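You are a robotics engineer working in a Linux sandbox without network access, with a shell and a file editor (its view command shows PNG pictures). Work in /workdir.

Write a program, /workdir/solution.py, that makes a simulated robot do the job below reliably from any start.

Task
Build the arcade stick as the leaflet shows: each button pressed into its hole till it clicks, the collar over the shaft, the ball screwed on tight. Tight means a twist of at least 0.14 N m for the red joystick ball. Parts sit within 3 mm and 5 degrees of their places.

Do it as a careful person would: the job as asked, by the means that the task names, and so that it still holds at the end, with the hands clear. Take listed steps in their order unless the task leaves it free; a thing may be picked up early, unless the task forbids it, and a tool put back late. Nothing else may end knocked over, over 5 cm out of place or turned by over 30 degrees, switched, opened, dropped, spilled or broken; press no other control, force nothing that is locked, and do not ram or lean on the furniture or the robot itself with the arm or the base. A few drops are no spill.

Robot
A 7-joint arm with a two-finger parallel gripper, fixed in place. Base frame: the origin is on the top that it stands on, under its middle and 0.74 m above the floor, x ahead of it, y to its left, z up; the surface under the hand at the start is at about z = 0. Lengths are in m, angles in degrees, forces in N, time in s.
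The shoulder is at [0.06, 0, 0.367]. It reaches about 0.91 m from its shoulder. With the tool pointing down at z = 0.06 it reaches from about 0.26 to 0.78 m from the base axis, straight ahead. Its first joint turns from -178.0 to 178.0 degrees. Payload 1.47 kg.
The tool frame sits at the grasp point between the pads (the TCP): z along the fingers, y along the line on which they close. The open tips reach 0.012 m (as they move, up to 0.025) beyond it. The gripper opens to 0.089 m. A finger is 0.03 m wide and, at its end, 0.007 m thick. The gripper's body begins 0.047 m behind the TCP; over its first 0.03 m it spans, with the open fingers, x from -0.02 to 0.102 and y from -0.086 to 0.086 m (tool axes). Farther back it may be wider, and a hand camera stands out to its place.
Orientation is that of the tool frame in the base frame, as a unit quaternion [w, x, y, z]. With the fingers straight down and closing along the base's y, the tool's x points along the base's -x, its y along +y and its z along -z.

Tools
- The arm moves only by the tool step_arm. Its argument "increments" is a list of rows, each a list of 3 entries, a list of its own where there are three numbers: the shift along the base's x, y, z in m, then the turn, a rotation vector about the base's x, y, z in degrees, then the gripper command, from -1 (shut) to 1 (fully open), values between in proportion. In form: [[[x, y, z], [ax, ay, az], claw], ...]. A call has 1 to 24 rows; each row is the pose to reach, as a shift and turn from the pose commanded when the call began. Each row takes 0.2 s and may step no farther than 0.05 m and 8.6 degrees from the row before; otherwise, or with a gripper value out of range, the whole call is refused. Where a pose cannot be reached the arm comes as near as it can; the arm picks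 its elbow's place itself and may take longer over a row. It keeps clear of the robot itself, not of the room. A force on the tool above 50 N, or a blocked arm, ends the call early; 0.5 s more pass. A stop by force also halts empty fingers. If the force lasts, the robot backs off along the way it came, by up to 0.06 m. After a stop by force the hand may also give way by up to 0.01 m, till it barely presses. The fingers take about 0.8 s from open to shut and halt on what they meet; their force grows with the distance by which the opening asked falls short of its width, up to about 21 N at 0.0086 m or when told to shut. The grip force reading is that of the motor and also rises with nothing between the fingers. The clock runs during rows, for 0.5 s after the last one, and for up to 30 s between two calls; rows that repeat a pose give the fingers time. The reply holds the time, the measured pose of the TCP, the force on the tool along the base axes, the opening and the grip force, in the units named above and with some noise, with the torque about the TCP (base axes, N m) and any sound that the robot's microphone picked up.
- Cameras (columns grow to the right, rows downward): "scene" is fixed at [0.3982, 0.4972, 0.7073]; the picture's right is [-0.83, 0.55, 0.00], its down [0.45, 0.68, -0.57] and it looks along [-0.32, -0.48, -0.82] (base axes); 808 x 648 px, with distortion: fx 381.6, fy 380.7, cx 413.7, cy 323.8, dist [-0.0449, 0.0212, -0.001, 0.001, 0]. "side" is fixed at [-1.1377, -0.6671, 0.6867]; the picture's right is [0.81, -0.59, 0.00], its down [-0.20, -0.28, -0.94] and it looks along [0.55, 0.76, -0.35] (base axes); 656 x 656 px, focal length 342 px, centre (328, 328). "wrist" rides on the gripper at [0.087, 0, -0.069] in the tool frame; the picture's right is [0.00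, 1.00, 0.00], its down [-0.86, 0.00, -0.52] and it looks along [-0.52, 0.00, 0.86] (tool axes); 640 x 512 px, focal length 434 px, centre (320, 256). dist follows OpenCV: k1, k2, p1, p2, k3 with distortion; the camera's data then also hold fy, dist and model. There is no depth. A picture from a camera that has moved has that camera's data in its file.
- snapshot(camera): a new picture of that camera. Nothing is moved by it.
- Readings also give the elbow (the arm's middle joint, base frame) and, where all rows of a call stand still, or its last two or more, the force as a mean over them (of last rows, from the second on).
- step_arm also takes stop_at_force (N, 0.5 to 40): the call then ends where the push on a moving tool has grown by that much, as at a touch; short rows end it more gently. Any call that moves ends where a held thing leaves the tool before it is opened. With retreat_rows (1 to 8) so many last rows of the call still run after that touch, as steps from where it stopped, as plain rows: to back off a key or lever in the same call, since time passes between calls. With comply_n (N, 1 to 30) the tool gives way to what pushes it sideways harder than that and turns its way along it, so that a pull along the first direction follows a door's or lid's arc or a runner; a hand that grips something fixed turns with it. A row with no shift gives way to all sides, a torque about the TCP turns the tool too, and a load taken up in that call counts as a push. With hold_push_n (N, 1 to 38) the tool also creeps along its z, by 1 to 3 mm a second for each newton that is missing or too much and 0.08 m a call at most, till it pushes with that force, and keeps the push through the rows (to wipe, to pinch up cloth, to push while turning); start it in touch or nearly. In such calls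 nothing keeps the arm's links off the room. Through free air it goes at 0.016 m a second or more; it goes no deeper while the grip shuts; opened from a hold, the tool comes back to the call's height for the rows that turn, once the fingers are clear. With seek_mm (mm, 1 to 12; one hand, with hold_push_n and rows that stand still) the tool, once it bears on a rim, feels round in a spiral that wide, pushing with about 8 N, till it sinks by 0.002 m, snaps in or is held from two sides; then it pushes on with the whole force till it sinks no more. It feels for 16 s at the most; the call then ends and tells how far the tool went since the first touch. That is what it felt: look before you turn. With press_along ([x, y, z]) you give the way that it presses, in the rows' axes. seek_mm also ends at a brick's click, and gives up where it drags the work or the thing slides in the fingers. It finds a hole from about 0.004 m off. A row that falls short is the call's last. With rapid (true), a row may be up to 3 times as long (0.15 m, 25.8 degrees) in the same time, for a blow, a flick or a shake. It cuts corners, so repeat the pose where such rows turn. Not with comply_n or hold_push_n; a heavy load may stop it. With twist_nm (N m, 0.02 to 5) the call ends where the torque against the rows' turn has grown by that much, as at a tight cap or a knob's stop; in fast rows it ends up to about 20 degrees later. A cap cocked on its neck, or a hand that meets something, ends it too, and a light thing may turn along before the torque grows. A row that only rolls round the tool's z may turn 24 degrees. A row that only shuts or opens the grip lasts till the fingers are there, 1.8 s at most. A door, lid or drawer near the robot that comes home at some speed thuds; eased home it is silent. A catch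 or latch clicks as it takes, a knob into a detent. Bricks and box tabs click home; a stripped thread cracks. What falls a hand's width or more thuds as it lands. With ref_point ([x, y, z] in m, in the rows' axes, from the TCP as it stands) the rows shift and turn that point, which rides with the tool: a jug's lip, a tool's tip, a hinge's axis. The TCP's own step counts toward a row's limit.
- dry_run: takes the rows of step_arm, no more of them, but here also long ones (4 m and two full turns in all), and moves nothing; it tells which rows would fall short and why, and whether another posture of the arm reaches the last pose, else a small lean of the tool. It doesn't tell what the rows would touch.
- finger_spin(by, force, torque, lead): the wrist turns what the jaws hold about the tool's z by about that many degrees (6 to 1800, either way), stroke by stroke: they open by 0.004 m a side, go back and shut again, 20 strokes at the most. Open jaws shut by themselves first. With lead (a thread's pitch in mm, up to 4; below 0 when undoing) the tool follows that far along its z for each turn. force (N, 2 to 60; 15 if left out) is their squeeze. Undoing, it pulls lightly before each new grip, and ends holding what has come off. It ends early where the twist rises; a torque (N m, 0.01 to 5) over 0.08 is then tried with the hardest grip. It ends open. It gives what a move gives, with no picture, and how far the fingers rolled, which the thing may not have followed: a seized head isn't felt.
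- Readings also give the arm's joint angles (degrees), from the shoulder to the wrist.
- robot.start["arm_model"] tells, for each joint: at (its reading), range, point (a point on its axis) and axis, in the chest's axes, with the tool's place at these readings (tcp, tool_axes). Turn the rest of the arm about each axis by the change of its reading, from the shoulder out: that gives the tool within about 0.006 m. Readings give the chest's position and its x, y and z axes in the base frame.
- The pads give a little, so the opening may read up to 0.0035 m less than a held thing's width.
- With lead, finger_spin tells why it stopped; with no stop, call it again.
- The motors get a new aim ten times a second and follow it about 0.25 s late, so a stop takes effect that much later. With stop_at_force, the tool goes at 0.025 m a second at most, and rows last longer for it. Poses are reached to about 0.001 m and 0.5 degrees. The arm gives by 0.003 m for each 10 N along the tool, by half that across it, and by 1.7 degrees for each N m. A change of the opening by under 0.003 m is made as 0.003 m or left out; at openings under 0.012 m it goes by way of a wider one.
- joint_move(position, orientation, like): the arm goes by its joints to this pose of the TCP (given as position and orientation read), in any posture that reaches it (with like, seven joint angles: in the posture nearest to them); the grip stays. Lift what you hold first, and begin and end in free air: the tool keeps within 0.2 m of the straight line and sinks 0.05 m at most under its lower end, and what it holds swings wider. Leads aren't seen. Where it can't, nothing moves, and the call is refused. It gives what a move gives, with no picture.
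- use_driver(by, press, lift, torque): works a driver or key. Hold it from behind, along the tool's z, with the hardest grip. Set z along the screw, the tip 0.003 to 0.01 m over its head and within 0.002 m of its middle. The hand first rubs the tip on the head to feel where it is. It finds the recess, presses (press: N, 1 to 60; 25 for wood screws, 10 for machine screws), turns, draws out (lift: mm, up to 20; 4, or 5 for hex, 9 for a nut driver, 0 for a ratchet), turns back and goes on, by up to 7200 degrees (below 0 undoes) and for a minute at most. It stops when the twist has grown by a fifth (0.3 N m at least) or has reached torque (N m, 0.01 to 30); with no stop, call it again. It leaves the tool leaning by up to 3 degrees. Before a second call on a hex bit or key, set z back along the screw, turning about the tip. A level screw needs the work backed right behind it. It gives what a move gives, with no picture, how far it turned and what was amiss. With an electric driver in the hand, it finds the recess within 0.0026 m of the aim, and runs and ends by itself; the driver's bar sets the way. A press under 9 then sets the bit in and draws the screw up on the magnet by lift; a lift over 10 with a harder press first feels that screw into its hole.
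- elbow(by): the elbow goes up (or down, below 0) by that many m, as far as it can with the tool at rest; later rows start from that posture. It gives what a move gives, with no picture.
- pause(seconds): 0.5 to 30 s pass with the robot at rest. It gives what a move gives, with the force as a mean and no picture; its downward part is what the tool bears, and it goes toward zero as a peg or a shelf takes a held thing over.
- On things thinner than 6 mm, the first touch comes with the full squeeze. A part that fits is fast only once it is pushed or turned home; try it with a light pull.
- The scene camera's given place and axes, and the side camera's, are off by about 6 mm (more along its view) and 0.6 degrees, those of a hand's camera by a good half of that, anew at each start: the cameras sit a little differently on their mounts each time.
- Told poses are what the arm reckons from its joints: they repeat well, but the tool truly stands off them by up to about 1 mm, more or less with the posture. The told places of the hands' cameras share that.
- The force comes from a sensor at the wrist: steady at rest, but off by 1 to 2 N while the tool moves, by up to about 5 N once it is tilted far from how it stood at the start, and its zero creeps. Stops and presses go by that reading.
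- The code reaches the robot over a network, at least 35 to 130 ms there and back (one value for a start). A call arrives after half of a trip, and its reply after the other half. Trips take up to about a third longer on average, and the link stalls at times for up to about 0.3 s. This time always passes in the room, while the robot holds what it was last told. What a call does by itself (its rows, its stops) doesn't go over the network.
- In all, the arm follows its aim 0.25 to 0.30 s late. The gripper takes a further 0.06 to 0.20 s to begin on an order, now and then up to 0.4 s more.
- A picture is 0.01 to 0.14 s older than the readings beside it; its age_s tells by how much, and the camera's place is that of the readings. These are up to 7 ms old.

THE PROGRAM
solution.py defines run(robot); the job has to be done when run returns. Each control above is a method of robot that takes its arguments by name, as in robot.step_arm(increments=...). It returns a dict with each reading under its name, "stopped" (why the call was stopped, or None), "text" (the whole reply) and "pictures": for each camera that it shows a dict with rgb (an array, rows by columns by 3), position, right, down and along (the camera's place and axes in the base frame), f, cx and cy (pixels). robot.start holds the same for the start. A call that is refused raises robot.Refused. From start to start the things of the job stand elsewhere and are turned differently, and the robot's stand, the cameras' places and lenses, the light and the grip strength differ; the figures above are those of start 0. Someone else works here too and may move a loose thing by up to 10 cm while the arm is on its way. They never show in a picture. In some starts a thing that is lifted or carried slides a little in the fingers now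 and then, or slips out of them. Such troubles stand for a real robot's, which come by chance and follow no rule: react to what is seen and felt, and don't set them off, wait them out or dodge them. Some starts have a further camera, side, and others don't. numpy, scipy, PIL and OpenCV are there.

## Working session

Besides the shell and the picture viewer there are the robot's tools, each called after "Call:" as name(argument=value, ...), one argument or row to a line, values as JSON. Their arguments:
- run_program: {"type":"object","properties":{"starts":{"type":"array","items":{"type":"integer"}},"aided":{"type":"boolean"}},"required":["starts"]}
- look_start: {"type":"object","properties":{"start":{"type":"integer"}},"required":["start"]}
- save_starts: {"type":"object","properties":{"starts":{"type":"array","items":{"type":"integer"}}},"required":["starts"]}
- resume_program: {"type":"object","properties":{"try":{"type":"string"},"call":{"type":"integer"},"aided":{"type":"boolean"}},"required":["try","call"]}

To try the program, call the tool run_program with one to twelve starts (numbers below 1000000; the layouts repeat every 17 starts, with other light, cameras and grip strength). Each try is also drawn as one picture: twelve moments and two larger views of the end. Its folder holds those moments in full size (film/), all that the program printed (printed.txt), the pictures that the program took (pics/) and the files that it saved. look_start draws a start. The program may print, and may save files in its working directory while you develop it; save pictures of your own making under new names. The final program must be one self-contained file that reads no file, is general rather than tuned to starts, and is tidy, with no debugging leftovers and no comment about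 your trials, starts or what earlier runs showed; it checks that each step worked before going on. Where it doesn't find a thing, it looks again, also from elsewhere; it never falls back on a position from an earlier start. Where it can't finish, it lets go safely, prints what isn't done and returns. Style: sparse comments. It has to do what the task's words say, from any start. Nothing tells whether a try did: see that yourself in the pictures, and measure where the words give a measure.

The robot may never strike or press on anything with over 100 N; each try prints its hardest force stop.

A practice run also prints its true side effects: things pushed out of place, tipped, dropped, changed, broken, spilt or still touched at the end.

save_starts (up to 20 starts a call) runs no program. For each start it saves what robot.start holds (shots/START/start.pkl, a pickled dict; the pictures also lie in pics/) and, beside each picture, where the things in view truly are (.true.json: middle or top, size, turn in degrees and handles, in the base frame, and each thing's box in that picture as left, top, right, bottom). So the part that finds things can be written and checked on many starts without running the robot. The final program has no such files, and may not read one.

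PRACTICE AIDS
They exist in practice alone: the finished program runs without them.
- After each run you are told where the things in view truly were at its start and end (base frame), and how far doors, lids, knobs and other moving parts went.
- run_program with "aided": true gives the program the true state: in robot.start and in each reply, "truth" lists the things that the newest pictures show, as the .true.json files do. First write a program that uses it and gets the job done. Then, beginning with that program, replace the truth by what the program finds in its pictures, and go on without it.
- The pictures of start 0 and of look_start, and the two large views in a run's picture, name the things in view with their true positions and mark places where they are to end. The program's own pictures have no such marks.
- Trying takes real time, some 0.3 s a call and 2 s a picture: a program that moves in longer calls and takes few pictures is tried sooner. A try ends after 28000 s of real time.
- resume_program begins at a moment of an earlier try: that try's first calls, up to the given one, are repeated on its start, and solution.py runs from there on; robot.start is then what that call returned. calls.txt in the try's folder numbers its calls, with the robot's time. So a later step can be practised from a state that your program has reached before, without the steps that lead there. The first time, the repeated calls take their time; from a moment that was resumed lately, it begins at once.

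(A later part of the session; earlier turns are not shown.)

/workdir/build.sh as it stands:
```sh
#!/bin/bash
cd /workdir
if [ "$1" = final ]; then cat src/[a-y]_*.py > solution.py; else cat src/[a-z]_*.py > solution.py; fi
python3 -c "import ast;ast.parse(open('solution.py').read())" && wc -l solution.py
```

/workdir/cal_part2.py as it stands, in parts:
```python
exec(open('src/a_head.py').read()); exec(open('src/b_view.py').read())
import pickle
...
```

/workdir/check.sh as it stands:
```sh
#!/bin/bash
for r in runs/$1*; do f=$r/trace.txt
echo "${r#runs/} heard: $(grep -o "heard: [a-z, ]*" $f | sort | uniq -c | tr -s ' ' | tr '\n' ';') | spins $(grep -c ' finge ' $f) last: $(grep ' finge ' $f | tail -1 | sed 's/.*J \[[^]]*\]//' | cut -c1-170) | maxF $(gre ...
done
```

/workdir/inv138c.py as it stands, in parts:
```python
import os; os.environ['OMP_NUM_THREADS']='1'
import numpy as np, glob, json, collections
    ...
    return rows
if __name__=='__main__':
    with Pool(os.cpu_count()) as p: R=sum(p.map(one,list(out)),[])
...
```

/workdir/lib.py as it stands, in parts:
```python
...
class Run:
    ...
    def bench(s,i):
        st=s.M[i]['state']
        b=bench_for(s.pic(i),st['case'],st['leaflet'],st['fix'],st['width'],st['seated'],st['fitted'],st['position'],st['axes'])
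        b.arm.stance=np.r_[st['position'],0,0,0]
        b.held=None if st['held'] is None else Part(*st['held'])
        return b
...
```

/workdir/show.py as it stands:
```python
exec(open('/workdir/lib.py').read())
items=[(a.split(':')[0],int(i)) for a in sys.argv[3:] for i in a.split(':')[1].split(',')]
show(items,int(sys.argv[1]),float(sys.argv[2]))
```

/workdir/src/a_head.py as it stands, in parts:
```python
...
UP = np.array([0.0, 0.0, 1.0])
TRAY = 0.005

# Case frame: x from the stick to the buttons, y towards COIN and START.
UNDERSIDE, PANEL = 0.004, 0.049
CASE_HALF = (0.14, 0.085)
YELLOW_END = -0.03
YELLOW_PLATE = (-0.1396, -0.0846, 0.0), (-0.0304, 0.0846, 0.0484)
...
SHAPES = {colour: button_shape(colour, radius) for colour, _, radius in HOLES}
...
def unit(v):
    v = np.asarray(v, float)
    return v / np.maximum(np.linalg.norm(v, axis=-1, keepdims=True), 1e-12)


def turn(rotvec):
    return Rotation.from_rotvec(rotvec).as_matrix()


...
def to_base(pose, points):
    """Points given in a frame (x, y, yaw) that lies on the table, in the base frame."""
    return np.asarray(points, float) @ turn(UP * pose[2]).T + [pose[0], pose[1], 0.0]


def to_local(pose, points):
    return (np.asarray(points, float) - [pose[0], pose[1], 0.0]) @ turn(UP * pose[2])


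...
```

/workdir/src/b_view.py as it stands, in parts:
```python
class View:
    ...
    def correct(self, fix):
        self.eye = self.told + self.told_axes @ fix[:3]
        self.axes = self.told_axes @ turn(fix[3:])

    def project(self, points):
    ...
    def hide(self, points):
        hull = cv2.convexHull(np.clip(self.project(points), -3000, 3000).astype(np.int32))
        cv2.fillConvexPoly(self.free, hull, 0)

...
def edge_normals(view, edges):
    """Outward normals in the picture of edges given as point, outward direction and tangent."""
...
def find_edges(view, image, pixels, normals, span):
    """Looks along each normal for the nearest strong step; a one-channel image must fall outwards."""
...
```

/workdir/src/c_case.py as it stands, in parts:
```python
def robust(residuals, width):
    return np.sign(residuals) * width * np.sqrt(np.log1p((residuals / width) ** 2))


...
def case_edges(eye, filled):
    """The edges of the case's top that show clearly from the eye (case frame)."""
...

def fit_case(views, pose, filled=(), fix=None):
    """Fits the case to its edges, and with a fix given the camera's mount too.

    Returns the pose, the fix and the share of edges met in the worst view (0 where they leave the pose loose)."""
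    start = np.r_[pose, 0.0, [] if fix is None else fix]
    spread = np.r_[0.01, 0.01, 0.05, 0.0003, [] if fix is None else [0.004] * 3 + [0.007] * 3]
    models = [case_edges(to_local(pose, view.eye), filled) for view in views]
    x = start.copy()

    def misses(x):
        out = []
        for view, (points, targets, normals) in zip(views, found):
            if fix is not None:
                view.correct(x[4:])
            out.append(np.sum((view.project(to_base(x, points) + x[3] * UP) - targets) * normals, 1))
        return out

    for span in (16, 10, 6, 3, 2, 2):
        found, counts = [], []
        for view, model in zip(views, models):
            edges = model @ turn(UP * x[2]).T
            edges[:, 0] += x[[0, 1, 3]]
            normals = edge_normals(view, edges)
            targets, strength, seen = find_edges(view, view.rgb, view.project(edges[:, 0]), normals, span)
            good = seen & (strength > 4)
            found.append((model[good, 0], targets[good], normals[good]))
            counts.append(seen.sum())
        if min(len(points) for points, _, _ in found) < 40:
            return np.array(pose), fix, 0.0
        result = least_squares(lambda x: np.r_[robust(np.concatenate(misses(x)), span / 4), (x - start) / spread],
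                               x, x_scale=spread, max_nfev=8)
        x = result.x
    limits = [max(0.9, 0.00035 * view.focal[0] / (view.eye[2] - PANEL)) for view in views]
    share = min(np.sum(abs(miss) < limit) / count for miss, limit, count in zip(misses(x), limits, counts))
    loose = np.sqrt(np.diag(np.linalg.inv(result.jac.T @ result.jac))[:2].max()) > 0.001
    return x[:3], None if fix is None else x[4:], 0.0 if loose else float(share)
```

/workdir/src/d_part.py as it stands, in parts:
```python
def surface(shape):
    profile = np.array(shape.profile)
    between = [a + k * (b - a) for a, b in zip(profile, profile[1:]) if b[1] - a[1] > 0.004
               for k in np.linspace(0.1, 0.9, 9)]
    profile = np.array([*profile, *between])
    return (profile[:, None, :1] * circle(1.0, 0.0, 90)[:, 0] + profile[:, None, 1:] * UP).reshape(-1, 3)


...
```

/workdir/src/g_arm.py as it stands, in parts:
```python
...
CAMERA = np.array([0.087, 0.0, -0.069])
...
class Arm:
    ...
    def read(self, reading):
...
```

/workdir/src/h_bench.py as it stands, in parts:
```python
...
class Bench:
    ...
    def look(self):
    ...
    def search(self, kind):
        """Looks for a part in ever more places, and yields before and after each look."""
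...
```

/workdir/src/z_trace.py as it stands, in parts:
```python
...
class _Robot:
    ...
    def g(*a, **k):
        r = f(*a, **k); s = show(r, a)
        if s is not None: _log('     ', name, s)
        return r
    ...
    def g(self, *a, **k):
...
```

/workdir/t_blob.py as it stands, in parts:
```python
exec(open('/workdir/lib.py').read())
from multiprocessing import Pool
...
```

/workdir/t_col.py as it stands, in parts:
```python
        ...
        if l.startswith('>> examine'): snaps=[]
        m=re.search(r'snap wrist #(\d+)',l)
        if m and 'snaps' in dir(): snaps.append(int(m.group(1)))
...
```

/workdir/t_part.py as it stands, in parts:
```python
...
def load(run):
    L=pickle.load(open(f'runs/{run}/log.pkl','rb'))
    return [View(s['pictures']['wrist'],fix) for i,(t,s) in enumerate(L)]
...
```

```bash
cd /workdir && ./check.sh 029 | cut -c1-260; for r in runs/029_*; do python3 - $r <<'E'
import sys,re,numpy as np
t=open(sys.argv[1]+'/trace.txt').read()
h=np.array([[float(x) for x in m.split()] for m in re.findall(r'held \[([^]]*)\]',t)])
print(sys.argv[1][-3:],np.median(h[:,:2],0).round(1),re.findall(r'fit_case \(4.*',t), 'lowest single', sorted(float(x) for x in re.findall(r'fit_case \(1.*, ([\d.]+)\)',t))[:3])
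E
done; for s in 109 140; do grep -B12 -A7 '^!!' runs/029_start$s/trace.txt | cut -c1-135; echo ------; done; grep -B22 -A45 '^!!' runs/029_start138/trace.txt | grep -v "^>>\|stance" | sed 's/J \[[^]]*\]//' | cut -c1-230
```

```text
029_start104 heard:  8 heard: snap; | spins 3 last:  the twist at the wrist rose to the torque asked for ['fingers rolled: 644.0', 'strokes: 6'] | maxF 30
029_start109 heard:  8 heard: snap; | spins 3 last:  the twist at the wrist rose to the torque asked for ['fingers rolled: 127.0', 'strokes: 3'] | maxF 29
029_start112 heard:  8 heard: snap; | spins 3 last:  the twist at the wrist rose to the torque asked for ['fingers rolled: 127.0', 'strokes: 3'] | maxF 24
029_start138 heard:  8 heard: snap; | spins 3 last:  the twist at the wrist rose to the torque asked for ['fingers rolled: 850.0', 'strokes: 7'] | maxF 30
029_start140 heard:  8 heard: snap; | spins 3 last:  the twist at the wrist rose to the torque asked for ['fingers rolled: 133.0', 'strokes: 3'] | maxF 26
029_start143 heard:  8 heard: snap; | spins 3 last:  the twist at the wrist rose to the torque asked for ['fingers rolled: 132.0', 'strokes: 3'] | maxF 30
104 [-0.1  0.3] ['fit_case (4, array([264.9,   2.4]), np.float64(256.83), array([-1.5,  1.3, -5.9, -3.5, -0.4, -5.7]), 0.92)'] lowest single [0.84, 0.87, 0.87]
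109 [ 0.  -0.7] ['fit_case (4, array([302.1,  41.6]), np.float64(264.48), array([ 4.4,  0.7, -5.6,  1. , -7.9,  7.6]), 0.93)'] lowest single [0.84, 0.86, 0.87]
112 [0.2 0.6] ['fit_case (4, array([ 339.4, -148.4]), np.float64(223.48), array([ 0.1,  2.7, -3.6,  8.2, -1.8,  0.5]), 0.99)'] lowest single [0.87, 0.87, 0.88]
138 [0. 0.] ['fit_case (4, array([264.3,   2.9]), np.float64(256.73), array([-0.5, -0.3,  0.6, -4.8, -0.4,  0.1]), 0.87)'] lowest single [0.85, 0.85, 0.88]
140 [0.2 1.6] ['fit_case (4, array([282.6, 209.9]), np.float64(256.07), array([  4.2,   1.9,   0.1,  12.1,   2.4, -18.7]), 0.8)'] lowest single [0.0, 0.0, 0.0]
143 [ 0.1 -0.2] ['fit_case (4, array([302.1,  41.1]), np.float64(264.71), array([-4.1, -1.3, -2.5,  4.1, -2.7, -0.3]), 0.99)'] lowest single [0.88, 0.88, 0.89]
      fit_part green [ 223.3 -181.2    5.6] [-0.  0.] 1.00 (0.006, 0.006, 0.003, 0)
>> approach 0.12
19 step_ 16  t=33.6 [330.  -10.6 230.1] F [ 0.1 -0.4  0.1] Tz 0.0 w=44.0 J [-4, -33, 2, 163, 1, 49, 88]  
20 joint 0  t=37.9 [329.7 -11.1 230. ] F [0. 0. 0.] Tz 0.01 w=44.0 J [-96, 9, 99, 135, 167, -46, -74]  
22 step_ 18  t=42.1 [ 287.7 -233.7  120.1] F [-0.1  0.  -0.1] Tz 0.0 w=44.0 J [-75, 25, 38, 128, 151, -34, 19]  
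      stance [ 287.7 -234.1   46.3] [-170.    0.    0.] r=0.327 best cost 0.06 room 0.050
23 snap wrist #7
      fit_part white [ 286.1 -234.4    6.2] [0. 0.] 1.00 (0.004, 0.004, 0.002, 0)
      fit_part white [ 286.5 -234.8    5. ] [ 0. -0.] 1.00 (0.004, 0.004, 0, 0)
24 step_ 2  t=43.4 [ 286.4 -235.7   86.2] F [0.  0.1 0. ] Tz 0.01 w=44.0 J [-70, 30, 33, 128, 146, -29, 24]  
25 step_ 6 {'stop_at_force': 6} t=45.8 [ 286.6 -234.6   44.5] F [ 0.  -0.2 -0.1] Tz 0.0 w=44.0 J [-63, 34, 25, 129, 141, -23, 31]  
26 snap wrist #8
!! pick the white part isn't where it was
>> recover white False
27 step_ 4  t=47.7 [ 286.2 -234.5   75. ] F [ 0.  -0.1 -0.3] Tz 0.0 w=44.0 J [-68, 30, 31, 129, 144, -27, 27]  
>> inspect
>> approach 0.19
29 step_ 6  t=49.6 [ 285.8 -234.3  189.9] F [-0.1  0.  -0.2] Tz 0.0 w=44.0 J [-86, 17, 48, 126, 160, -43, 5]  
      stance [ 286.2 -234.5  190. ] [-165.    0.    0.] r=0.326 best cost 0.04 room 0.123
30 snap wrist #9
------
228 step_ 4  t=338.1 [292.2 294.1 138.7] F [-0.3  0.1 -0.1] Tz 0.0 w=26.7 J [27, 4, 23, 148, -4, 27, 3]  
      stance [292.5 293.9 139. ] [0. 0. 0.] r=0.375 best cost 0.05 room 0.097
229 snap wrist #55
>> seen_at collar (-0.085, -0.012)
      fit_case (1, array([283.7, 208.6]), np.float64(256.17), None, 0.84)
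      fit_part collar [292.2 294.2  49.1] [ 0. -0.] 0.97 (0.0005, 0.0005, 0.003, 0)
>> pick ball
>> find ball
>> approach 0.12
231 step_ 8  t=341.2 [372.  552.8 120.7] F [-0.1  0.  -0.1] Tz 0.0 w=50.8 J [45, 48, 19, 84, -18, 51, 11]  
      stance [372.  553.3  33.3] [0. 0. 0.] r=0.635 best cost 0.48 room 0.086
232 snap wrist #56
!! pick the ball part isn't where it was
>> recover ball False
233 step_ 4  t=342.9 [371.7 552.8 150.7] F [0.  0.4 0.2] Tz -0.01 w=50.8 J [45, 45, 20, 83, -18, 54, 10]  
>> inspect
>> approach 0.19
235 step_ 2  t=344.4 [372.1 552.9 189.9] F [ 0.  -0.3 -0.2] Tz 0.01 w=50.8 J [44, 42, 21, 82, -16, 58, 9]  
      stance [371.7 552.8 190. ] [0. 0. 0.] r=0.635 best cost 0.04 room 0.107
236 snap wrist #57
------
238 step_ 8  t=333.5 [286.4  93.6 172.1] F [-0.5  0.3  0.1] Tz 0.0 w=43.9   
239 snap wrist #59
      fit_case (1, array([264.8,   2.8]), np.float64(256.7), None, 0.94)
      fit_part ball [273.6  88.4  79.2] [ 0. -0.] 0.87 (0.0005, 0.0005, 0.003, 0)
      fit_part ball [273.7  88.4  79.1] [ 0. -0.] 0.82 (0.0005, 0.0005, 0.003, 0)
241 step_ 4  t=335.7 [271.9  88.2 149.6] F [-0.4  0.2  0.3] Tz 0.01 w=50.8   
242 step_ 2  t=336.8 [272.3  88.2 112. ] F [-0.5  0.   0.8] Tz 0.0 w=50.8   
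243 finge 0 {'by': 1080, 'force': 20, 'torque': 0.2, 'lead': 1.15} t=373.3 [273.2  88.4 112.1] F [-2.2  4.6  0.2] Tz 0.01 w=34.3  the arm has no room for the strokes ['fingers rolled: 123.0', 'strokes: 7']
245 step_ 22  t=378.6 [285.6  93.  164.3] F [-0.5 -0.2  0.1] Tz 0.01 w=50.8   
246 step_ 2  t=379.6 [286.1  93.7 165.2] F [-0.9  0.5  0.3] Tz 0.0 w=50.8   
247 snap wrist #60
      fit_case (1, array([264. ,   2.6]), np.float64(256.85), None, 0.92)
      fit_part ball [272.5  88.3  79.1] [0. 0.] 0.83 (0.0005, 0.0005, 0.003, 0)
!! tighten the ball isn't tight
248 step_ 4  t=381.2 [286.1  93.8 195. ] F [-0.3  0.1  0.2] Tz 0.0 w=50.8   
250 step_ 2  t=382.4 [286.2  93.3 190.2] F [-0.3  0.   0.3] Tz 0.02 w=50.8   
251 snap wrist #61
      fit_part ball [273.6  88.3  75.3] [0. 0.] 0.75 (0.006, 0.006, 0.003, 0)
253 step_ 8  t=385.4 [279.7   2.6 189.8] F [-0.5  0.   0.2] Tz 0.01 w=50.8   
254 snap wrist #62
      fit_case (1, array([263.5,   2.7]), np.float64(256.91), None, 0.92)
255 snap wrist #63
      fit_part ball [272.1  88.9  78. ] [0. 0.] 0.72 (0.006, 0.006, 0.003, 0)
257 step_ 12  t=389.3 [286.2  95.  172.3] F [ 0.  -0.2  0.2] Tz 0.0 w=50.8   
258 snap wrist #64
      fit_case (1, array([264. ,   2.4]), np.float64(256.88), None, 0.91)
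      fit_part ball [272.3  88.4  79.2] [ 0. -0.] 0.93 (0.0005, 0.0005, 0.003, 0)
260 step_ 5  t=391.3 [271.9  87.5 149.4] F [-0.4 -0.2  0.5] Tz 0.01 w=50.8   
261 step_ 2  t=392.3 [271.6  87.9 112.4] F [-0.1 -0.4  0.2] Tz 0.0 w=50.8   
262 finge 0 {'by': 1080, 'force': 20, 'torque': 0.2, 'lead': 1.15} t=457.5 [272.6  88.4 109.4] F [-0.4 -0.1  0.3] Tz 0.02 w=51.2   ['fingers rolled: 1080.0', 'strokes: 7']
263 finge 0 {'by': 1080, 'force': 20, 'torque': 0.2, 'lead': 1.15} t=528.9 [272.2  88.3 106.6] F [-0.3 -0.5  0.3] Tz 0.01 w=51.5  the twist at the wrist rose to the torque asked for ['fingers rolled: 850.0', 'strokes: 7']
265 step_ 12  t=532.0 [286.2  94.5 164.7] F [-0.3 -0.5 -0.2] Tz 0.02 w=51.5   
266 snap wrist #65
      fit_case (1, array([264.1,   3. ]), np.float64(256.9), None, 0.91)
      fit_part ball [272.4  89.   73.8] [0. 0.] 0.95 (0.0005, 0.0005, 0.003, 0)
267 step_ 4  t=534.3 [304.8   2.3 220.5] F [-0.3 -0.1 -0.1] Tz 0.02 w=51.5   
```

```bash
cd /workdir && head -32 runs/029_start140/trace.txt | grep -v "^>>" | cut -c1-150; grep -h "^24[23] \|^26[12] " runs/029_start138/trace.txt | cut -c1-190; for r in 028 029; do for f in $(ls runs/${r}_start140/pics/*_wrist.json | head -5); do python3 -c "
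import json,sys;d=json.load(open('$f'));print('$f'[5:],d['position'],d['age_s'],d['f'])"; done; done; python3 show.py 4 0.6 029_start109:7,8 029_start140:1,2,4,5,56,57
```

```text
1 step_ 2  t=1.1 [370.4 111.8 344.3] F [ 0.1  0.4 -0.1] Tz -0.01 w=88.7 J [73, -40, -43, 138, -28, 75, -134]  
2 snap scene #0
      search_case (array([271., 213.]), 253, 1.05)
3 joint 0  t=3.4 [299.1 241.8 329.3] F [-0.1  0.   0.1] Tz 0.0 w=88.7 J [44, -25, 0, 140, 0, 64, -90]  
5 step_ 3  t=4.7 [271.1 213.2 311. ] F [0.1 0.1 0.2] Tz -0.01 w=88.7 J [44, -33, 0, 149, 0, 63, -90]  
      stance [271. 213. 310.] [90.  0.  0.] r=0.300 best cost 0.25 room 0.148
6 snap wrist #1
7 joint 0  t=9.2 [271.6 213.3 310.7] F [ 0.1 -0.1  0. ] Tz 0.01 w=88.7 J [42, -33, 2, 149, 1, 63, 89]  
8 snap wrist #2
      search_case (array([283., 205.]), 255, 0.98)
      search_case (array([283., 213.]), 255, 1.15)
      fit_case (2, array([282.9, 209.5]), np.float64(254.96), array([ 2.5, -2.8, -1.3, -1.6,  1.5,  0.1]), 0.92)
9 snap scene #3
      search_leaflet (array([483.4, 219.6]), 271, 0.71)
11 step_ 6  t=21.7 [293.1 293.9 169.9] F [0.2 0.2 0. ] Tz -0.01 w=88.7 J [48, -1, 2, 147, 0, 33, 59]  
      stance [293.4 294.8 170. ] [-60.   0.   0.] r=0.376 best cost 0.00 room 0.121
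12 snap wrist #4
14 step_ 15  t=25.7 [275.  155.3 170.3] F [-0.1 -0.1  0.3] Tz 0.0 w=88.7 J [51, -24, -18, 169, -13, 34, -51]  
      stance [274.4 156.  170. ] [60.  0.  0.] r=0.265 best cost 0.00 room 0.078
15 snap wrist #5
      fit_case (4, array([282.6, 209.9]), np.float64(256.07), array([  4.2,   1.9,   0.1,  12.1,   2.4, -18.7]), 0.8)
17 step_ 9  t=29.3 [373.6 455.  190.1] F [-0.1  0.   0. ] Tz 0.0 w=88.7 J [65, 25, -11, 107, 6, 48, -64]  
      stance [374.9 455.5 190. ] [60.  0.  0.] r=0.554 best cost 0.02 room 0.127
18 snap wrist #6
242 step_ 2  t=336.8 [272.3  88.2 112. ] F [-0.5  0.   0.8] Tz 0.0 w=50.8 J [-8, 12, 38, 148, 160, -23, 54]  
243 finge 0 {'by': 1080, 'force': 20, 'torque': 0.2, 'lead': 1.15} t=373.3 [273.2  88.4 112.1] F [-2.2  4.6  0.2] Tz 0.01 w=34.3 J [14, 10, 9, 147, 176, -22, 174] the arm has no room for the
261 step_ 2  t=392.3 [271.6  87.9 112.4] F [-0.1 -0.4  0.2] Tz 0.0 w=50.8 J [-43, 30, 81, 155, 120, -35, 29]  
262 finge 0 {'by': 1080, 'force': 20, 'torque': 0.2, 'lead': 1.15} t=457.5 [272.6  88.4 109.4] F [-0.4 -0.1  0.3] Tz 0.02 w=51.2 J [9, 11, 14, 146, 173, -22, 147]  ['fingers rolled: 1080.0',
028_start140/pics/000_wrist.json [0.2691, 0.1072, 0.4134] 0.037 434.4
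028_start140/pics/006_wrist.json [0.2096, 0.274, 0.3795] 0.029 434.4
028_start140/pics/009_wrist.json [0.3333, 0.1529, 0.3788] 0.042 434.4
028_start140/pics/014_wrist.json [0.3793, 0.2832, 0.2392] 0.017 434.4
028_start140/pics/017_wrist.json [0.353, 0.1201, 0.2391] 0.02 434.4
029_start140/pics/000_wrist.json [0.2691, 0.1072, 0.4134] 0.037 434.4
029_start140/pics/006_wrist.json [0.2104, 0.2744, 0.38] 0.046 434.4
029_start140/pics/009_wrist.json [0.3337, 0.1524, 0.3795] 0.045 434.4
029_start140/pics/014_wrist.json [0.3796, 0.2818, 0.2386] 0.03 434.4
029_start140/pics/018_wrist.json [0.2662, 0.2418, 0.2397] 0.046 434.4
```

View /workdir/v/m.jpg

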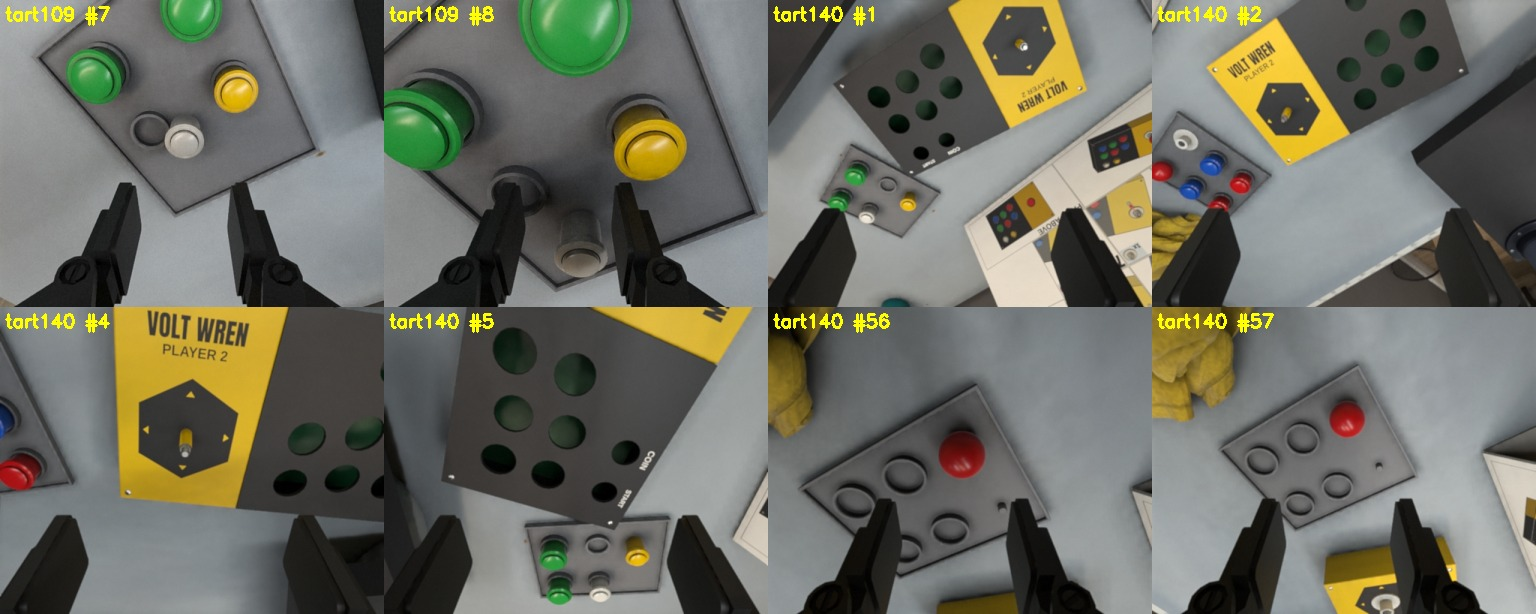

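```bash
cd /workdir && ls shots | head -3; python3 - <<'E'
import pickle,glob
d=pickle.load(open(sorted(glob.glob('shots/*/start.pkl'))[0],'rb')); print(d['arm_model'])
M=pickle.load(open('runs/029_start140/meta.pkl','rb')); print(M[20].keys(), M[20]['state'].keys())
E
sed -n 1,12p dev.py | cut -c1-200; grep -n "def bench_for" -A8 dev.py | cut -c1-200
```

```text
0
1
10
{'at': [-51.71, -19.75, 15.44, 139.61, 5.98, 59.64, 139.85], 'range': [[-175.0, 175.0], [-116.0, 118.0], [-175.0, 175.0], [-3.0, 181.0], [-175.0, 175.0], [-95.0, 178.0], [-175.0, 175.0]], 'point': [[0.06, 0.0, 0.0], [0.06, 0.0, 0.0], [-0.0013, 0.0777, 0.2758], [0.0391, 0.049, 0.2929], [0.2999, -0.1606, 0.1861], [0.2999, -0.1606, 0.1861], [0.3579, -0.2096, 0.0891]], 'axis': [[0.0, 0.0, 1.0], [0.7849, 0.6196, 0.0], [-0.2093, 0.2652, 0.9412], [0.6013, 0.794, -0.09], [0.6591, -0.5565, -0.5059], [0.645, 0.7642, -0.0001], [-0.0004, 0.0002, -1.0]], 'slides': [False, False, False, False, False, False, False], 'tcp': [0.3579, -0.2096, -0.0607], 'tool_axes': [[-1.0, 0.0003, 0.0004], [0.0003, 1.0, 0.0002], [-0.0004, 0.0002, -1.0]]}
dict_keys(['n', 'cam', 'pic', 'truth', 'sum', 'state']) dict_keys(['fix', 'case', 'leaflet', 'held', 'seated', 'fitted', 'position', 'axes', 'width'])
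import glob,pickle,json,time,sys
for f in sorted(glob.glob('/workdir/src/[a-y]_*.py')): exec(compile(open(f).read(),f,'exec'))
np.set_printoptions(precision=2,suppress=True,linewidth=170)
def draw(v,part,size=80,k=4,text="",whole=False):
    shape=SHAPES[part.kind]; axes=turn(lean(part.axis))
    size=int(0.027*v.scale(middle(part))); k=480/(2*size)
    u0=v.project(middle(part))-size
    im=cv2.warpAffine((255*(v.rgb/255)**0.6).astype(np.uint8)[:,:,::-1].copy(),np.array([[k,0,-k*u0[0]],[0,k,-k*u0[1]]],float),(480,480),flags=cv2.INTER_CUBIC)
    pts,n,m=part_edges(v,shape,part.foot,axes,whole)
    px=v.project(part.foot+pts@axes.T); ok=v.sees(px)
    for p,o in zip((px-u0)*k,ok): cv2.circle(im,tuple(int(round(a)) for a in p),2,(255,0,255) if o else (0,255,255),-1)
    cv2.putText(im,text,(4,16),0,0.55,(0,255,255),2)
29:def bench_for(pic,case,leaflet,fix,width=0.089,seated=(),fitted=(),position=None,axes=None):
30-    import types
31-    b=Builder.__new__(Builder); v=View(pic)
32-    R=v.told_axes@np.array([[0,-0.856,-0.517],[1,0,0],[0,-0.517,0.856]]).T if axes is None else axes
33-    b.robot=_Pic(pic); b.arm=types.SimpleNamespace(width=width,axes=R,position=v.told-R@[0.087,0,-0.069] if position is None else position)
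34-    b.fix=fix; b.case=case; b.leaflet=leaflet; b.seated=list(seated); b.fitted=list(fitted); b.parts=[]; b.odd=[]; b.fallen={}; b.misses=[]; b.left=[]; b.hints=[]; b.tidy=[]; b.held=b.laid=None
35-    return b
```

```bash
cd /workdir && cat > ba.py <<'E'
import os; os.environ['OMP_NUM_THREADS']='1'
exec(open('/workdir/lib.py').read())
import re
AM=pickle.load(open('/workdir/shots/0/start.pkl','rb'))['arm_model']
def joint_twists(q):
    R=np.eye(3); t=np.array([0,0,0.367]); out=[]
    for a0,a,p,ax in zip(AM['at'],q,AM['point'],AM['axis']):
        p=np.array(p); ax=unit(ax); out.append((R@ax,R@p+t)); Q=turn(ax*np.radians(a-a0)); t=t+R@(p-Q@p); R=R@Q
    return out
def collect(name):
    r=Run(name); J={}; q=None
    for l in open(r.dir+'/trace.txt'):
        m=re.search(r'J \[([^]]*)\]',l)
        if m: q=[int(x) for x in m[1].split(',')]
        m=re.search(r'snap wrist #(\d+)',l)
        if m: J[int(m[1])]=q
    ref=[m['state']['case'] for m in r.M if m['state'].get('case') is not None][8]; rows=[]
    for i in J:
        st=r.M[i]['state']
        if 'ball' in st['fitted']: break
        b=r.bench(i)
        if i<6: b.fix=r.M[8]['state']['fix']
        v=b.look()
        if b.held is not None:
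            v.hide(b.arm.position+(b.held.foot+1.15*surface(SHAPES[b.held.kind]))@b.arm.axes.T)
        pose,_,sh=fit_case([v],ref,b.seated)
        if sh<0.6: continue
        model=case_edges(to_local(pose,v.eye),b.seated); e=model@turn(UP*pose[2]).T; e[:,0]+=[pose[0],pose[1],0]
        n=edge_normals(v,e); t,s,seen=find_edges(v,v.rgb,v.project(e[:,0]),n,2.5); g=seen&(s>6)
        if g.sum()<150: continue
        P=to_base(ref,model[g,0]); t=t[g]; n=n[g]; v.correct(np.zeros(6)); e0,a0=v.eye.copy(),v.axes.copy()
        def m(x): v.eye=e0+1e-3*x[:3]; v.axes=turn(1e-3*x[3:])@a0; return np.sum((v.project(P)-t)*n,1)
        x=least_squares(m,np.zeros(6)).x; res=least_squares(lambda x:robust(m(x),0.5),x)
        H=res.jac.T@res.jac/0.25**2/15
        rows.append(dict(i=i,x=res.x,H=H,eye=e0,axes=a0,q=J[i],tcp=b.arm.position,tool=b.arm.axes,held=b.held is not None,ref=ref))
    return rows
def design(r):
    F=np.zeros((6,6)); F[:3,:3]=F[3:,3:]=r['axes']
    c=np.r_[r['ref'][:2],0]; C=-np.array([[1,0,0,0,0,0],[0,1,0,0,0,0],[0,0,1,0,0,0],[*np.cross(UP,r['eye']-c),0,0,1]],float).T
    Q=np.array([np.r_[np.cross(a,r['eye']-p),a] for a,p in joint_twists(r['q'])]).T
    return F,C,Q
def solve(rows,sq,noise=(0.15,0.3),show=False):
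    sp=np.r_[[4]*3,[7]*3,20,20,0.3,50,[sq]*7]; A=np.diag(1/sp**2); b=np.zeros(17); D=[]
    for r in rows:
        X=np.hstack(design(r)); W=np.linalg.inv(np.linalg.inv(r['H'])+np.diag(np.repeat(noise,3)**2)); A+=X.T@W@X; b+=X.T@W@r['x']; D.append((X,W))
    th=np.linalg.solve(A,b); chi=[(r['x']-X@th)@W@(r['x']-X@th) for r,(X,W) in zip(rows,D)]
    return th,np.array(chi)
if __name__=='__main__':
    from multiprocessing import Pool
    names=[r[5:] for k in sys.argv[1:] for r in sorted(glob.glob(f'runs/{k}*'))]
    with Pool(os.cpu_count()) as p: R=dict(zip(names,p.map(collect,names)))
    old=pickle.load(open('ba.pkl','rb')) if os.path.exists('ba.pkl') else {}
    pickle.dump({**old,**R},open('ba.pkl','wb'))
    for n,rows in R.items():
        for sq in (1e-3,4):
            th,chi=solve(rows,sq); print(n,len(rows),'chi/6 mean %.1f max %.1f'%(chi.mean()/6,chi.max()/6),'fix',th[:6].round(1),'case',th[6:10].round(1),'dq',th[10:].round(1))
E
time python3 ba.py 029
```

```text
029_start104 32 chi/6 mean 0.8 max 1.7 fix [-1.5  0.9 -5.7 -4.6 -0.7 -4.7] case [ 0.3  0.2 -0.4 -1.3] dq [ 0. -0. -0. -0.  0. -0.  0.]
029_start104 32 chi/6 mean 0.7 max 1.3 fix [-1.7  0.8 -5.6 -4.6 -0.2 -5.6] case [ 0.4  0.5 -0.3  0.5] dq [-0.  -0.8  1.4 -0.1  1.5 -0.1 -0.8]
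029_start109 35 chi/6 mean 1.1 max 3.1 fix [ 4.8  1.4 -5.3  4.  -7.   1.1] case [-0.  -0.2 -0.   6.3] dq [-0. -0.  0. -0. -0. -0. -0.]
029_start109 35 chi/6 mean 0.9 max 2.9 fix [ 4.9  1.2 -5.3  3.4 -7.   2.8] case [ 0.4 -0.9 -0.   3.9] dq [-0.  -0.4 -1.2 -0.3 -2.  -0.1  1.4]
029_start112 34 chi/6 mean 1.1 max 2.6 fix [-0.4  2.9 -3.4  8.5 -1.5  5.7] case [-0.4  0.1 -0.  -4.8] dq [0. 0. 0. 0. 0. 0. 0.]
029_start112 34 chi/6 mean 0.7 max 2.5 fix [-0.5  3.  -3.8  9.  -1.   4.5] case [-0.6  0.2 -0.  -4.7] dq [ 0.   1.  -0.7 -0.2  0.2  0.8  0.5]
029_start138 33 chi/6 mean 0.8 max 1.9 fix [-0.3 -0.4  0.9 -5.  -1.9  1.1] case [ 0.1  0.2 -0.1 -1.6] dq [ 0. -0. -0. -0. -0.  0. -0.]
029_start138 33 chi/6 mean 0.7 max 1.6 fix [-0.2 -0.5  1.  -5.3 -2.4  2.4] case [ 0.3 -0.1 -0.1 -2.3] dq [ 0.  -0.3 -0.4 -0.3 -0.7 -0.  -0.6]
029_start140 37 chi/6 mean 12.4 max 90.1 fix [ 3.3 -2.2 -0.1  6.2 -1.3 -0.6] case [  0.3   2.8  -1.  -16.6] dq [ 0. -0. -0. -0.  0. -0.  0.]
029_start140 37 chi/6 mean 1.0 max 3.0 fix [ 2.9 -1.5 -0.4  3.1  0.2 -1.1] case [  0.7   2.6   0.1 -19. ] dq [ 0.1  1.1 -1.9 -1.   4.6 -4.3 -2.3]
029_start143 35 chi/6 mean 1.9 max 5.3 fix [-3.7 -1.6 -2.2  5.1 -3.2 -3.5] case [ 0.4  0.2 -0.   2.9] dq [-0. -0. -0. -0. -0. -0. -0.]
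029_start143 35 chi/6 mean 1.0 max 3.0 fix [-3.4 -1.7 -2.1  3.8 -4.6  0.8] case [ 0.9 -1.1 -0.  -2.2] dq [ 0.  -0.7 -2.3 -0.1 -2.9 -0.9  1. ]
real	0m49.277s
user	1m8.386s
sys	0m0.858s
```

```bash
cd /workdir && python3 ba.py 018 020 | awk 'NR%2==0' | sed 's/fix.*dq/dq/' | cut -c1-110 | head -24; cat > ba2.py <<'E'
exec(open('ba.py').read().split("if __name__")[0])
R=pickle.load(open('ba.pkl','rb'))
def solve2(rows,sq,sh,tl,yw,common=(1e-3,1e-3)):
    sp=np.r_[[4]*3,[7]*3,20,20,common[0]+0.3,50,[sq]*7,common[1],common[1]]; A=np.diag(1/sp**2); b=np.zeros(19)
    for r in rows:
        c=np.r_[r['ref'][:2],PANEL]; N=np.array([np.r_[a,0,0,0] for a in np.eye(3)]+[np.r_[np.cross(a,r['eye']-c),a] for a in np.eye(3)]).T
        w=r['tcp']+[0,0,0.25]; T=np.array([np.r_[np.cross(a,r['eye']-w),a] for a in np.eye(3)[:2]]).T
        X=np.hstack([*design(r),T]); W=np.linalg.inv(np.linalg.inv(r['H'])+N@np.diag(np.array([sh,sh,sh,tl,tl,yw])**2)@N.T); A+=X.T@W@X; b+=X.T@W@r['x']
    return np.linalg.solve(A,b)
loc=np.array([[0,1,0],[-0.856,0,-0.517],[-0.517,0,0.856]])
near=loc@(np.array([0,0,0.03])-CAMERA); far=loc@(np.array([0.0,0.08,0.18])-CAMERA)
for label,args in [('now',(1e-3,0,0,0)),('indep .5/2/1',(1e-3,.5,2,1)),('indep 1/3/2',(1e-3,1,3,2)),('indep .3/3/1',(1e-3,.3,3,1)),('indep .7/2/2',(1e-3,.7,2,2)),('joints2',(2,.15,.3,.3)),('common',(1e-3,.3,.7,1,(.7,2)))]:
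    out={'old':[],'new':[]}
    for n,rows in R.items():
        true,_=solve(rows,2); th=solve2([r for r in rows if r['i'] in (1,2,4,5)],*args); d=th[:6]-true[:6]
        out['new' if n[:3]>='029' else 'old'].append([np.linalg.norm(d[:3]+np.cross(d[3:],p)) for p in (near,far)]+[np.linalg.norm(d[3:])])
    print('%-14s'%label,*[f'| {k} rms {np.sqrt(np.mean(np.square(v),0)).round(2)} max {np.max(v,0).round(1)}' for k,v in out.items()])
E
python3 ba2.py
```

```text
018_start100 33 chi/6 mean 0.9 max 2.1 dq [ 0.   0.4 -1.4 -0.8 -2.1  0.3 -1.3]
018_start101 56 chi/6 mean 2.1 max 4.6 dq [-0.  -1.8  1.9 -0.6  1.8  1.7  3.1]
018_start102 33 chi/6 mean 0.7 max 1.6 dq [ 0.   0.3  0.5 -0.2 -0.6 -0.  -3.5]
018_start103 34 chi/6 mean 1.1 max 3.1 dq [ 0.   0.3 -2.1 -1.3 -1.8  0.7  0.8]
018_start104 48 chi/6 mean 0.9 max 2.7 dq [ 0.   0.1  0.6 -0.7 -0.2 -0.4 -1.9]
018_start105 49 chi/6 mean 1.2 max 3.7 dq [ 0.   0.3 -0.4 -0.6  0.9  0.1 -0.1]
018_start106 36 chi/6 mean 1.0 max 2.9 dq [ 0.   0.2 -0.  -0.2 -0.  -0.2  1. ]
018_start107 32 chi/6 mean 1.0 max 2.4 dq [-0.  -0.6 -0.4 -1.   0.1 -0.   1. ]
018_start108 41 chi/6 mean 1.4 max 3.8 dq [ 0.   0.1 -1.3  0.2 -1.3 -0.1 -4.2]
018_start109 34 chi/6 mean 0.8 max 3.1 dq [ 0.   0.  -0.2 -0.8 -1.3  0.2  3.6]
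018_start110 46 chi/6 mean 0.9 max 2.7 dq [ 0.   0.3 -1.  -0.5  0.1 -0.6 -5.1]
018_start111 34 chi/6 mean 1.1 max 2.4 dq [ 0.   0.5 -0.3  0.4 -1.8 -0.7  0.9]
020_start112 38 chi/6 mean 0.7 max 2.3 dq [ 0.   1.  -0.7 -0.2  0.1  0.8  0.5]
020_start113 43 chi/6 mean 0.9 max 4.3 dq [-0.   0.5  0.6 -0.1 -0.2  0.  -1.1]
020_start114 35 chi/6 mean 0.7 max 1.9 dq [ 0.   0.7  0.4 -0.8 -0.1 -0.   0.8]
020_start115 34 chi/6 mean 0.9 max 2.4 dq [ 0.   1.5  0.1 -0.3  0.1 -0.2 -1. ]
020_start116 30 chi/6 mean 1.3 max 2.5 dq [ 0.   1.  -2.5 -0.6 -2.2 -0.6  1.7]
020_start117 34 chi/6 mean 1.0 max 1.9 dq [ 0.   0.7 -0.8 -0.4  0.2  1.1  0.2]
020_start118 34 chi/6 mean 1.2 max 3.1 dq [-0.1  1.4  3.  -1.2  3.1  0.6  2.1]
020_start119 33 chi/6 mean 1.0 max 2.6 dq [ 0.  -0.  -0.4 -0.1 -0.  -0.1  1.3]
020_start120 35 chi/6 mean 1.0 max 5.6 dq [ 0.  -3.3 -1.3 -0.   0.1 -0.5 -1.3]
020_start121 34 chi/6 mean 0.7 max 1.9 dq [ 0.  -0.1 -1.  -0.9 -1.4 -0.5  0.3]
020_start122 32 chi/6 mean 1.3 max 3.2 dq [ 0.1  1.5 -2.8 -0.5 -3.  -1.1  0.4]
020_start123 34 chi/6 mean 0.9 max 1.8 dq [ 0.   0.1  0.2 -0.5  0.6 -0.5 -0.4]
now            | old rms [0.6  0.49 3.22] max [1.3 1.1 6.8] | new rms [1.39 0.68 8.72] max [ 3.1  1.1 19.9]
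indep .5/2/1   | old rms [0.58 0.51 3.44] max [1.2 1.  6.9] | new rms [0.56 0.48 2.95] max [0.8 0.6 3.3]
indep 1/3/2    | old rms [0.58 0.54 4.1 ] max [1.2 1.  7.9] | new rms [0.5  0.48 3.64] max [0.6 0.6 4.6]
indep .3/3/1   | old rms [0.56 0.49 3.16] max [1.2 1.  6.1] | new rms [0.68 0.49 3.73] max [1.3 0.6 6.7]
indep .7/2/2   | old rms [0.58 0.53 3.73] max [1.2 1.  7.3] | new rms [0.54 0.48 3.18] max [0.7 0.6 3.7]
joints2        | old rms [0.51 0.53 3.21] max [0.8 0.8 6.8] | new rms [0.51 0.44 2.54] max [0.7 0.7 2.9]
common         | old rms [0.56 0.55 2.99] max [1.2 1.1 5.8] | new rms [0.49 0.47 2.72] max [0.6 0.6 3.5]
```

```bash
cd /workdir && python3 - <<'E'
p='src/c_case.py'; s=open(p).read()
old=s[s.index("def fit_case"):]
new='''def fit_case(views, pose, filled=(), fix=None):
    """Fits the case to its edges, and with a fix given the camera's mount too; each view may be a little off.

    Returns the pose, the fix and the share of edges met in the worst view (0 where they leave the pose loose)."""
    start = np.r_[pose, np.zeros(6 * len(views)), [] if fix is None else fix]
    spread = np.r_[0.01, 0.01, 0.05, ARM_ERROR * len(views), [] if fix is None else MOUNT_ERROR]
    models = [case_edges(to_local(pose, view.eye), filled) for view in views]
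    x = start.copy()

    def placed(x, i, points):
        shift, tilt = x[3 + 6 * i:9 + 6 * i].reshape(2, 3)
        return to_base(x, points + shift + np.cross(tilt, points - PANEL * UP))

    def misses(x):
        out = []
        for i, (view, (points, targets, normals)) in enumerate(zip(views, found)):
            if fix is not None:
                view.correct(x[-6:])
            out.append(np.sum((view.project(placed(x, i, points)) - targets) * normals, 1))
        return out

    for span in (16, 10, 6, 3, 2, 2):
        found, counts = [], []
        for i, (view, model) in enumerate(zip(views, models)):
            edges = model @ turn(UP * x[2]).T
            edges[:, 0] = placed(x, i, model[:, 0])
            normals = edge_normals(view, edges)
            targets, strength, seen = find_edges(view, view.rgb, view.project(edges[:, 0]), normals, span)
            good = seen & (strength > 4)
            found.append((model[good, 0], targets[good], normals[good]))
            counts.append(seen.sum())
        if min(len(points) for points, _, _ in found) < 40:
            return np.array(pose), fix, 0.0
        result = least_squares(lambda x: np.r_[robust(np.concatenate(misses(x)), span / 4), (x - start) / spread],
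                               x, x_scale=spread, max_nfev=8)
        x = result.x
    limits = [max(0.9, 0.00035 * view.focal[0] / (view.eye[2] - PANEL)) for view in views]
    share = min(np.sum(abs(miss) < limit) / count for miss, limit, count in zip(misses(x), limits, counts))
    loose = np.sqrt(np.diag(np.linalg.inv(result.jac.T @ result.jac))[:2].max()) > 0.0013
    return x[:3], None if fix is None else x[-6:], 0.0 if loose else float(share)


'''
print(repr(old[-60:]))
open(p,'w').write(s.replace(old,new))
p='src/a_head.py'; s=open(p).read()
s=s.replace("TRAY = 0.005\n","""TRAY = 0.005

# How far the told poses and the hand camera's mount may be off: shift, then turn.
ARM_ERROR = [0.0006] * 3 + [0.002] * 3
MOUNT_ERROR = [0.004] * 3 + [0.007] * 3
""")
open(p,'w').write(s)
E
./build.sh final; cat > ba3.py <<'E'
exec(open('ba.py').read().split("if __name__")[0])
import importlib.util, time
from multiprocessing import Pool
sp=importlib.util.spec_from_file_location('old','runs/029_start140/solution.py')
oldsrc=open('src_bak_029/c_case.py').read(); g=dict(globals()); exec(oldsrc,g); fit_old=g['fit_case']
R=pickle.load(open('ba.pkl','rb'))
loc=np.array([[0,1,0],[-0.856,0,-0.517],[-0.517,0,0.856]]); near=loc@(np.array([0,0,0.03])-CAMERA)
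def one(n):
    r=Run(n); rows=R[n]; true,_=solve(rows,2); views=[]
    for i in (1,2,4,5):
        b=r.bench(i); b.fix=np.zeros(6); views.append(b.look())
    (pose,sc),(o,_)=sorted(map(search_case,views[:2]),key=lambda f:-f[1])
    if np.linalg.norm((o-pose)[:2])<0.03: pose[:2]=(pose+o)[:2]/2
    t=time.process_time(); pose,fix,a=fit_case(views[:2],pose,[],np.zeros(6)); pose,fix,s=fit_case(views,pose,[],fix); t=time.process_time()-t
    d=1e3*fix-true[:6]; S=[]
    for row in rows[4:]:
        b=r.bench(row['i']); b.fix=fix; v=b.look()
        if b.held is not None: v.hide(b.arm.position+(b.held.foot+1.15*surface(SHAPES[b.held.kind]))@b.arm.axes.T)
        p1,_,s1=fit_case([v],pose,b.seated); p0,_,s0=fit_old([v],pose,b.seated)
        q=to_local(p0,b.arm.position)*[1,1,0]
        S.append((s0,s1,1e3*np.linalg.norm(to_base(p0,q)-to_base(p1,q))))
    S=np.array(S)
    return n,'2v %.2f 4v %.2f t %.1f near %.1f rot %.1f'%(a,s,t,np.linalg.norm(d[:3]+np.cross(d[3:],near)),np.linalg.norm(d[3:])),'single min old/new',S[:,:2].min(0),'diff mm med/max %.2f %.2f'%(np.median(S[:,2]),S[:,2].max())
with Pool(os.cpu_count()) as p:
    for o in p.map(one,[n for n in R if n[:3]=='029']+['018_start101','018_start110','020_start112','020_start118','020_start120','020_start122']): print(*o)
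E
time python3 ba3.py
```

```text
'e if fix is None else x[4:], 0.0 if loose else float(share)\n'
1510 solution.py
029_start104 2v 0.94 4v 0.93 t 4.2 near 0.4 rot 3.8 single min old/new [0.82 0.85] diff mm med/max 0.01 0.05
029_start109 2v 1.00 4v 1.00 t 3.4 near 0.6 rot 2.8 single min old/new [0.81 0.88] diff mm med/max 0.02 0.10
029_start112 2v 1.00 4v 0.99 t 3.3 near 0.3 rot 3.4 single min old/new [0.87 0.87] diff mm med/max 0.02 0.07
029_start138 2v 0.93 4v 0.93 t 3.8 near 0.5 rot 3.1 single min old/new [0.83 0.85] diff mm med/max 0.02 0.06
029_start140 2v 0.94 4v 0.93 t 2.4 near 0.8 rot 1.8 single min old/new [0.74 0.85] diff mm med/max 0.08 0.19
029_start143 2v 1.00 4v 0.99 t 2.4 near 0.7 rot 3.1 single min old/new [0.75 0.89] diff mm med/max 0.02 0.16
018_start101 2v 1.00 4v 0.99 t 2.5 near 1.2 rot 3.6 single min old/new [0.82 0.82] diff mm med/max 0.04 0.29
018_start110 2v 0.98 4v 0.96 t 2.2 near 0.7 rot 2.6 single min old/new [0.84 0.84] diff mm med/max 0.03 0.10
020_start112 2v 1.00 4v 0.99 t 1.9 near 0.6 rot 3.2 single min old/new [0.86 0.86] diff mm med/max 0.02 0.14
020_start118 2v 1.00 4v 0.99 t 2.0 near 0.5 rot 6.3 single min old/new [0.85 0.85] diff mm med/max 0.02 0.10
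020_start120 2v 0.99 4v 0.99 t 2.0 near 0.9 rot 3.0 single min old/new [0.88 0.89] diff mm med/max 0.03 0.32
020_start122 2v 1.00 4v 0.99 t 1.8 near 0.5 rot 5.5 single min old/new [0.83 0.84] diff mm med/max 0.03 0.09
real	1m35.193s
user	2m54.336s
sys	0m0.688s
```

```bash
cd /workdir && ls && cat build.sh && wc -l src/* solution.py && tail -c 300 src/c_case.py | cat -A | tail -8
```

```text
ba.pkl
ba.py
ba2.py
ba3.py
base.py
blob.pkl
build.sh
cal.pkl
cal_ball.py
cal_case.py
cal_held.py
cal_held2.py
cal_part.py
cal_part2.py
cal_part3.py
check.sh
col.pkl
dev.py
drop.pkl
dump_log.py
exp
geo.py
hole.pkl
inv138.py
inv138b.py
inv138c.py
inv140.py
kin.py
leaf027.py
lib.py
loose.pkl
loose_res.pkl
mk.sh
mk_drop.py
mk_loose.py
mont.py
pics
runs
shots
show.py
sol_012.py
solution.py
solution_028.py
src
src_bak_012
src_bak_020
src_bak_025
src_bak_029
start0
surv.pkl
surv.py
surv2.py
surv3.py
surv4.py
surv5.py
surv6.py
surv_old.pkl
t_a.py
t_aim.py
t_any.py
t_any2.py
t_b.py
t_balls.py
t_blob.py
t_c.py
t_c3.py
t_c4.py
t_case.py
t_case2.py
t_case3.py
t_case4.py
t_clear.py
t_clear2.py
t_col.py
t_col2.py
t_ex.py
t_g.py
t_held.py
t_held3.py
t_hole.py
t_hole2.py
t_inner.py
t_jm.py
t_land.py
t_lay.py
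t_leaf.py
t_leaf2.py
t_leaf3.py
t_lean.py
t_loose.py
t_mount.py
t_moved.py
t_part.py
t_plan.py
t_plate.py
t_scan.py
t_scan2.py
t_seen.py
t_settle.py
t_surv.py
t_thread.py
t_tr.py
t_w.py
t_walls.py
tr.sh
v
verify027.py
#!/bin/bash
cd /workdir
if [ "$1" = final ]; then cat src/[a-y]_*.py > solution.py; else cat src/[a-z]_*.py > solution.py; fi
python3 -c "import ast;ast.parse(open('solution.py').read())" && wc -l solution.py
    91 src/a_head.py
   105 src/b_view.py
   129 src/c_case.py
    99 src/d_part.py
    44 src/e_leaflet.py
   103 src/f_scan.py
   171 src/g_arm.py
   370 src/h_bench.py
   398 src/i_job.py
    69 src/z_trace.py
  1510 solution.py
  3089 total
or view in views]$
    share = min(np.sum(abs(miss) < limit) / count for miss, limit, count in zip(misses(x), limits, counts))$
    loose = np.sqrt(np.diag(np.linalg.inv(result.jac.T @ result.jac))[:2].max()) > 0.0013$
    return x[:3], None if fix is None else x[-6:], 0.0 if loose else float(share)$
$
$
```

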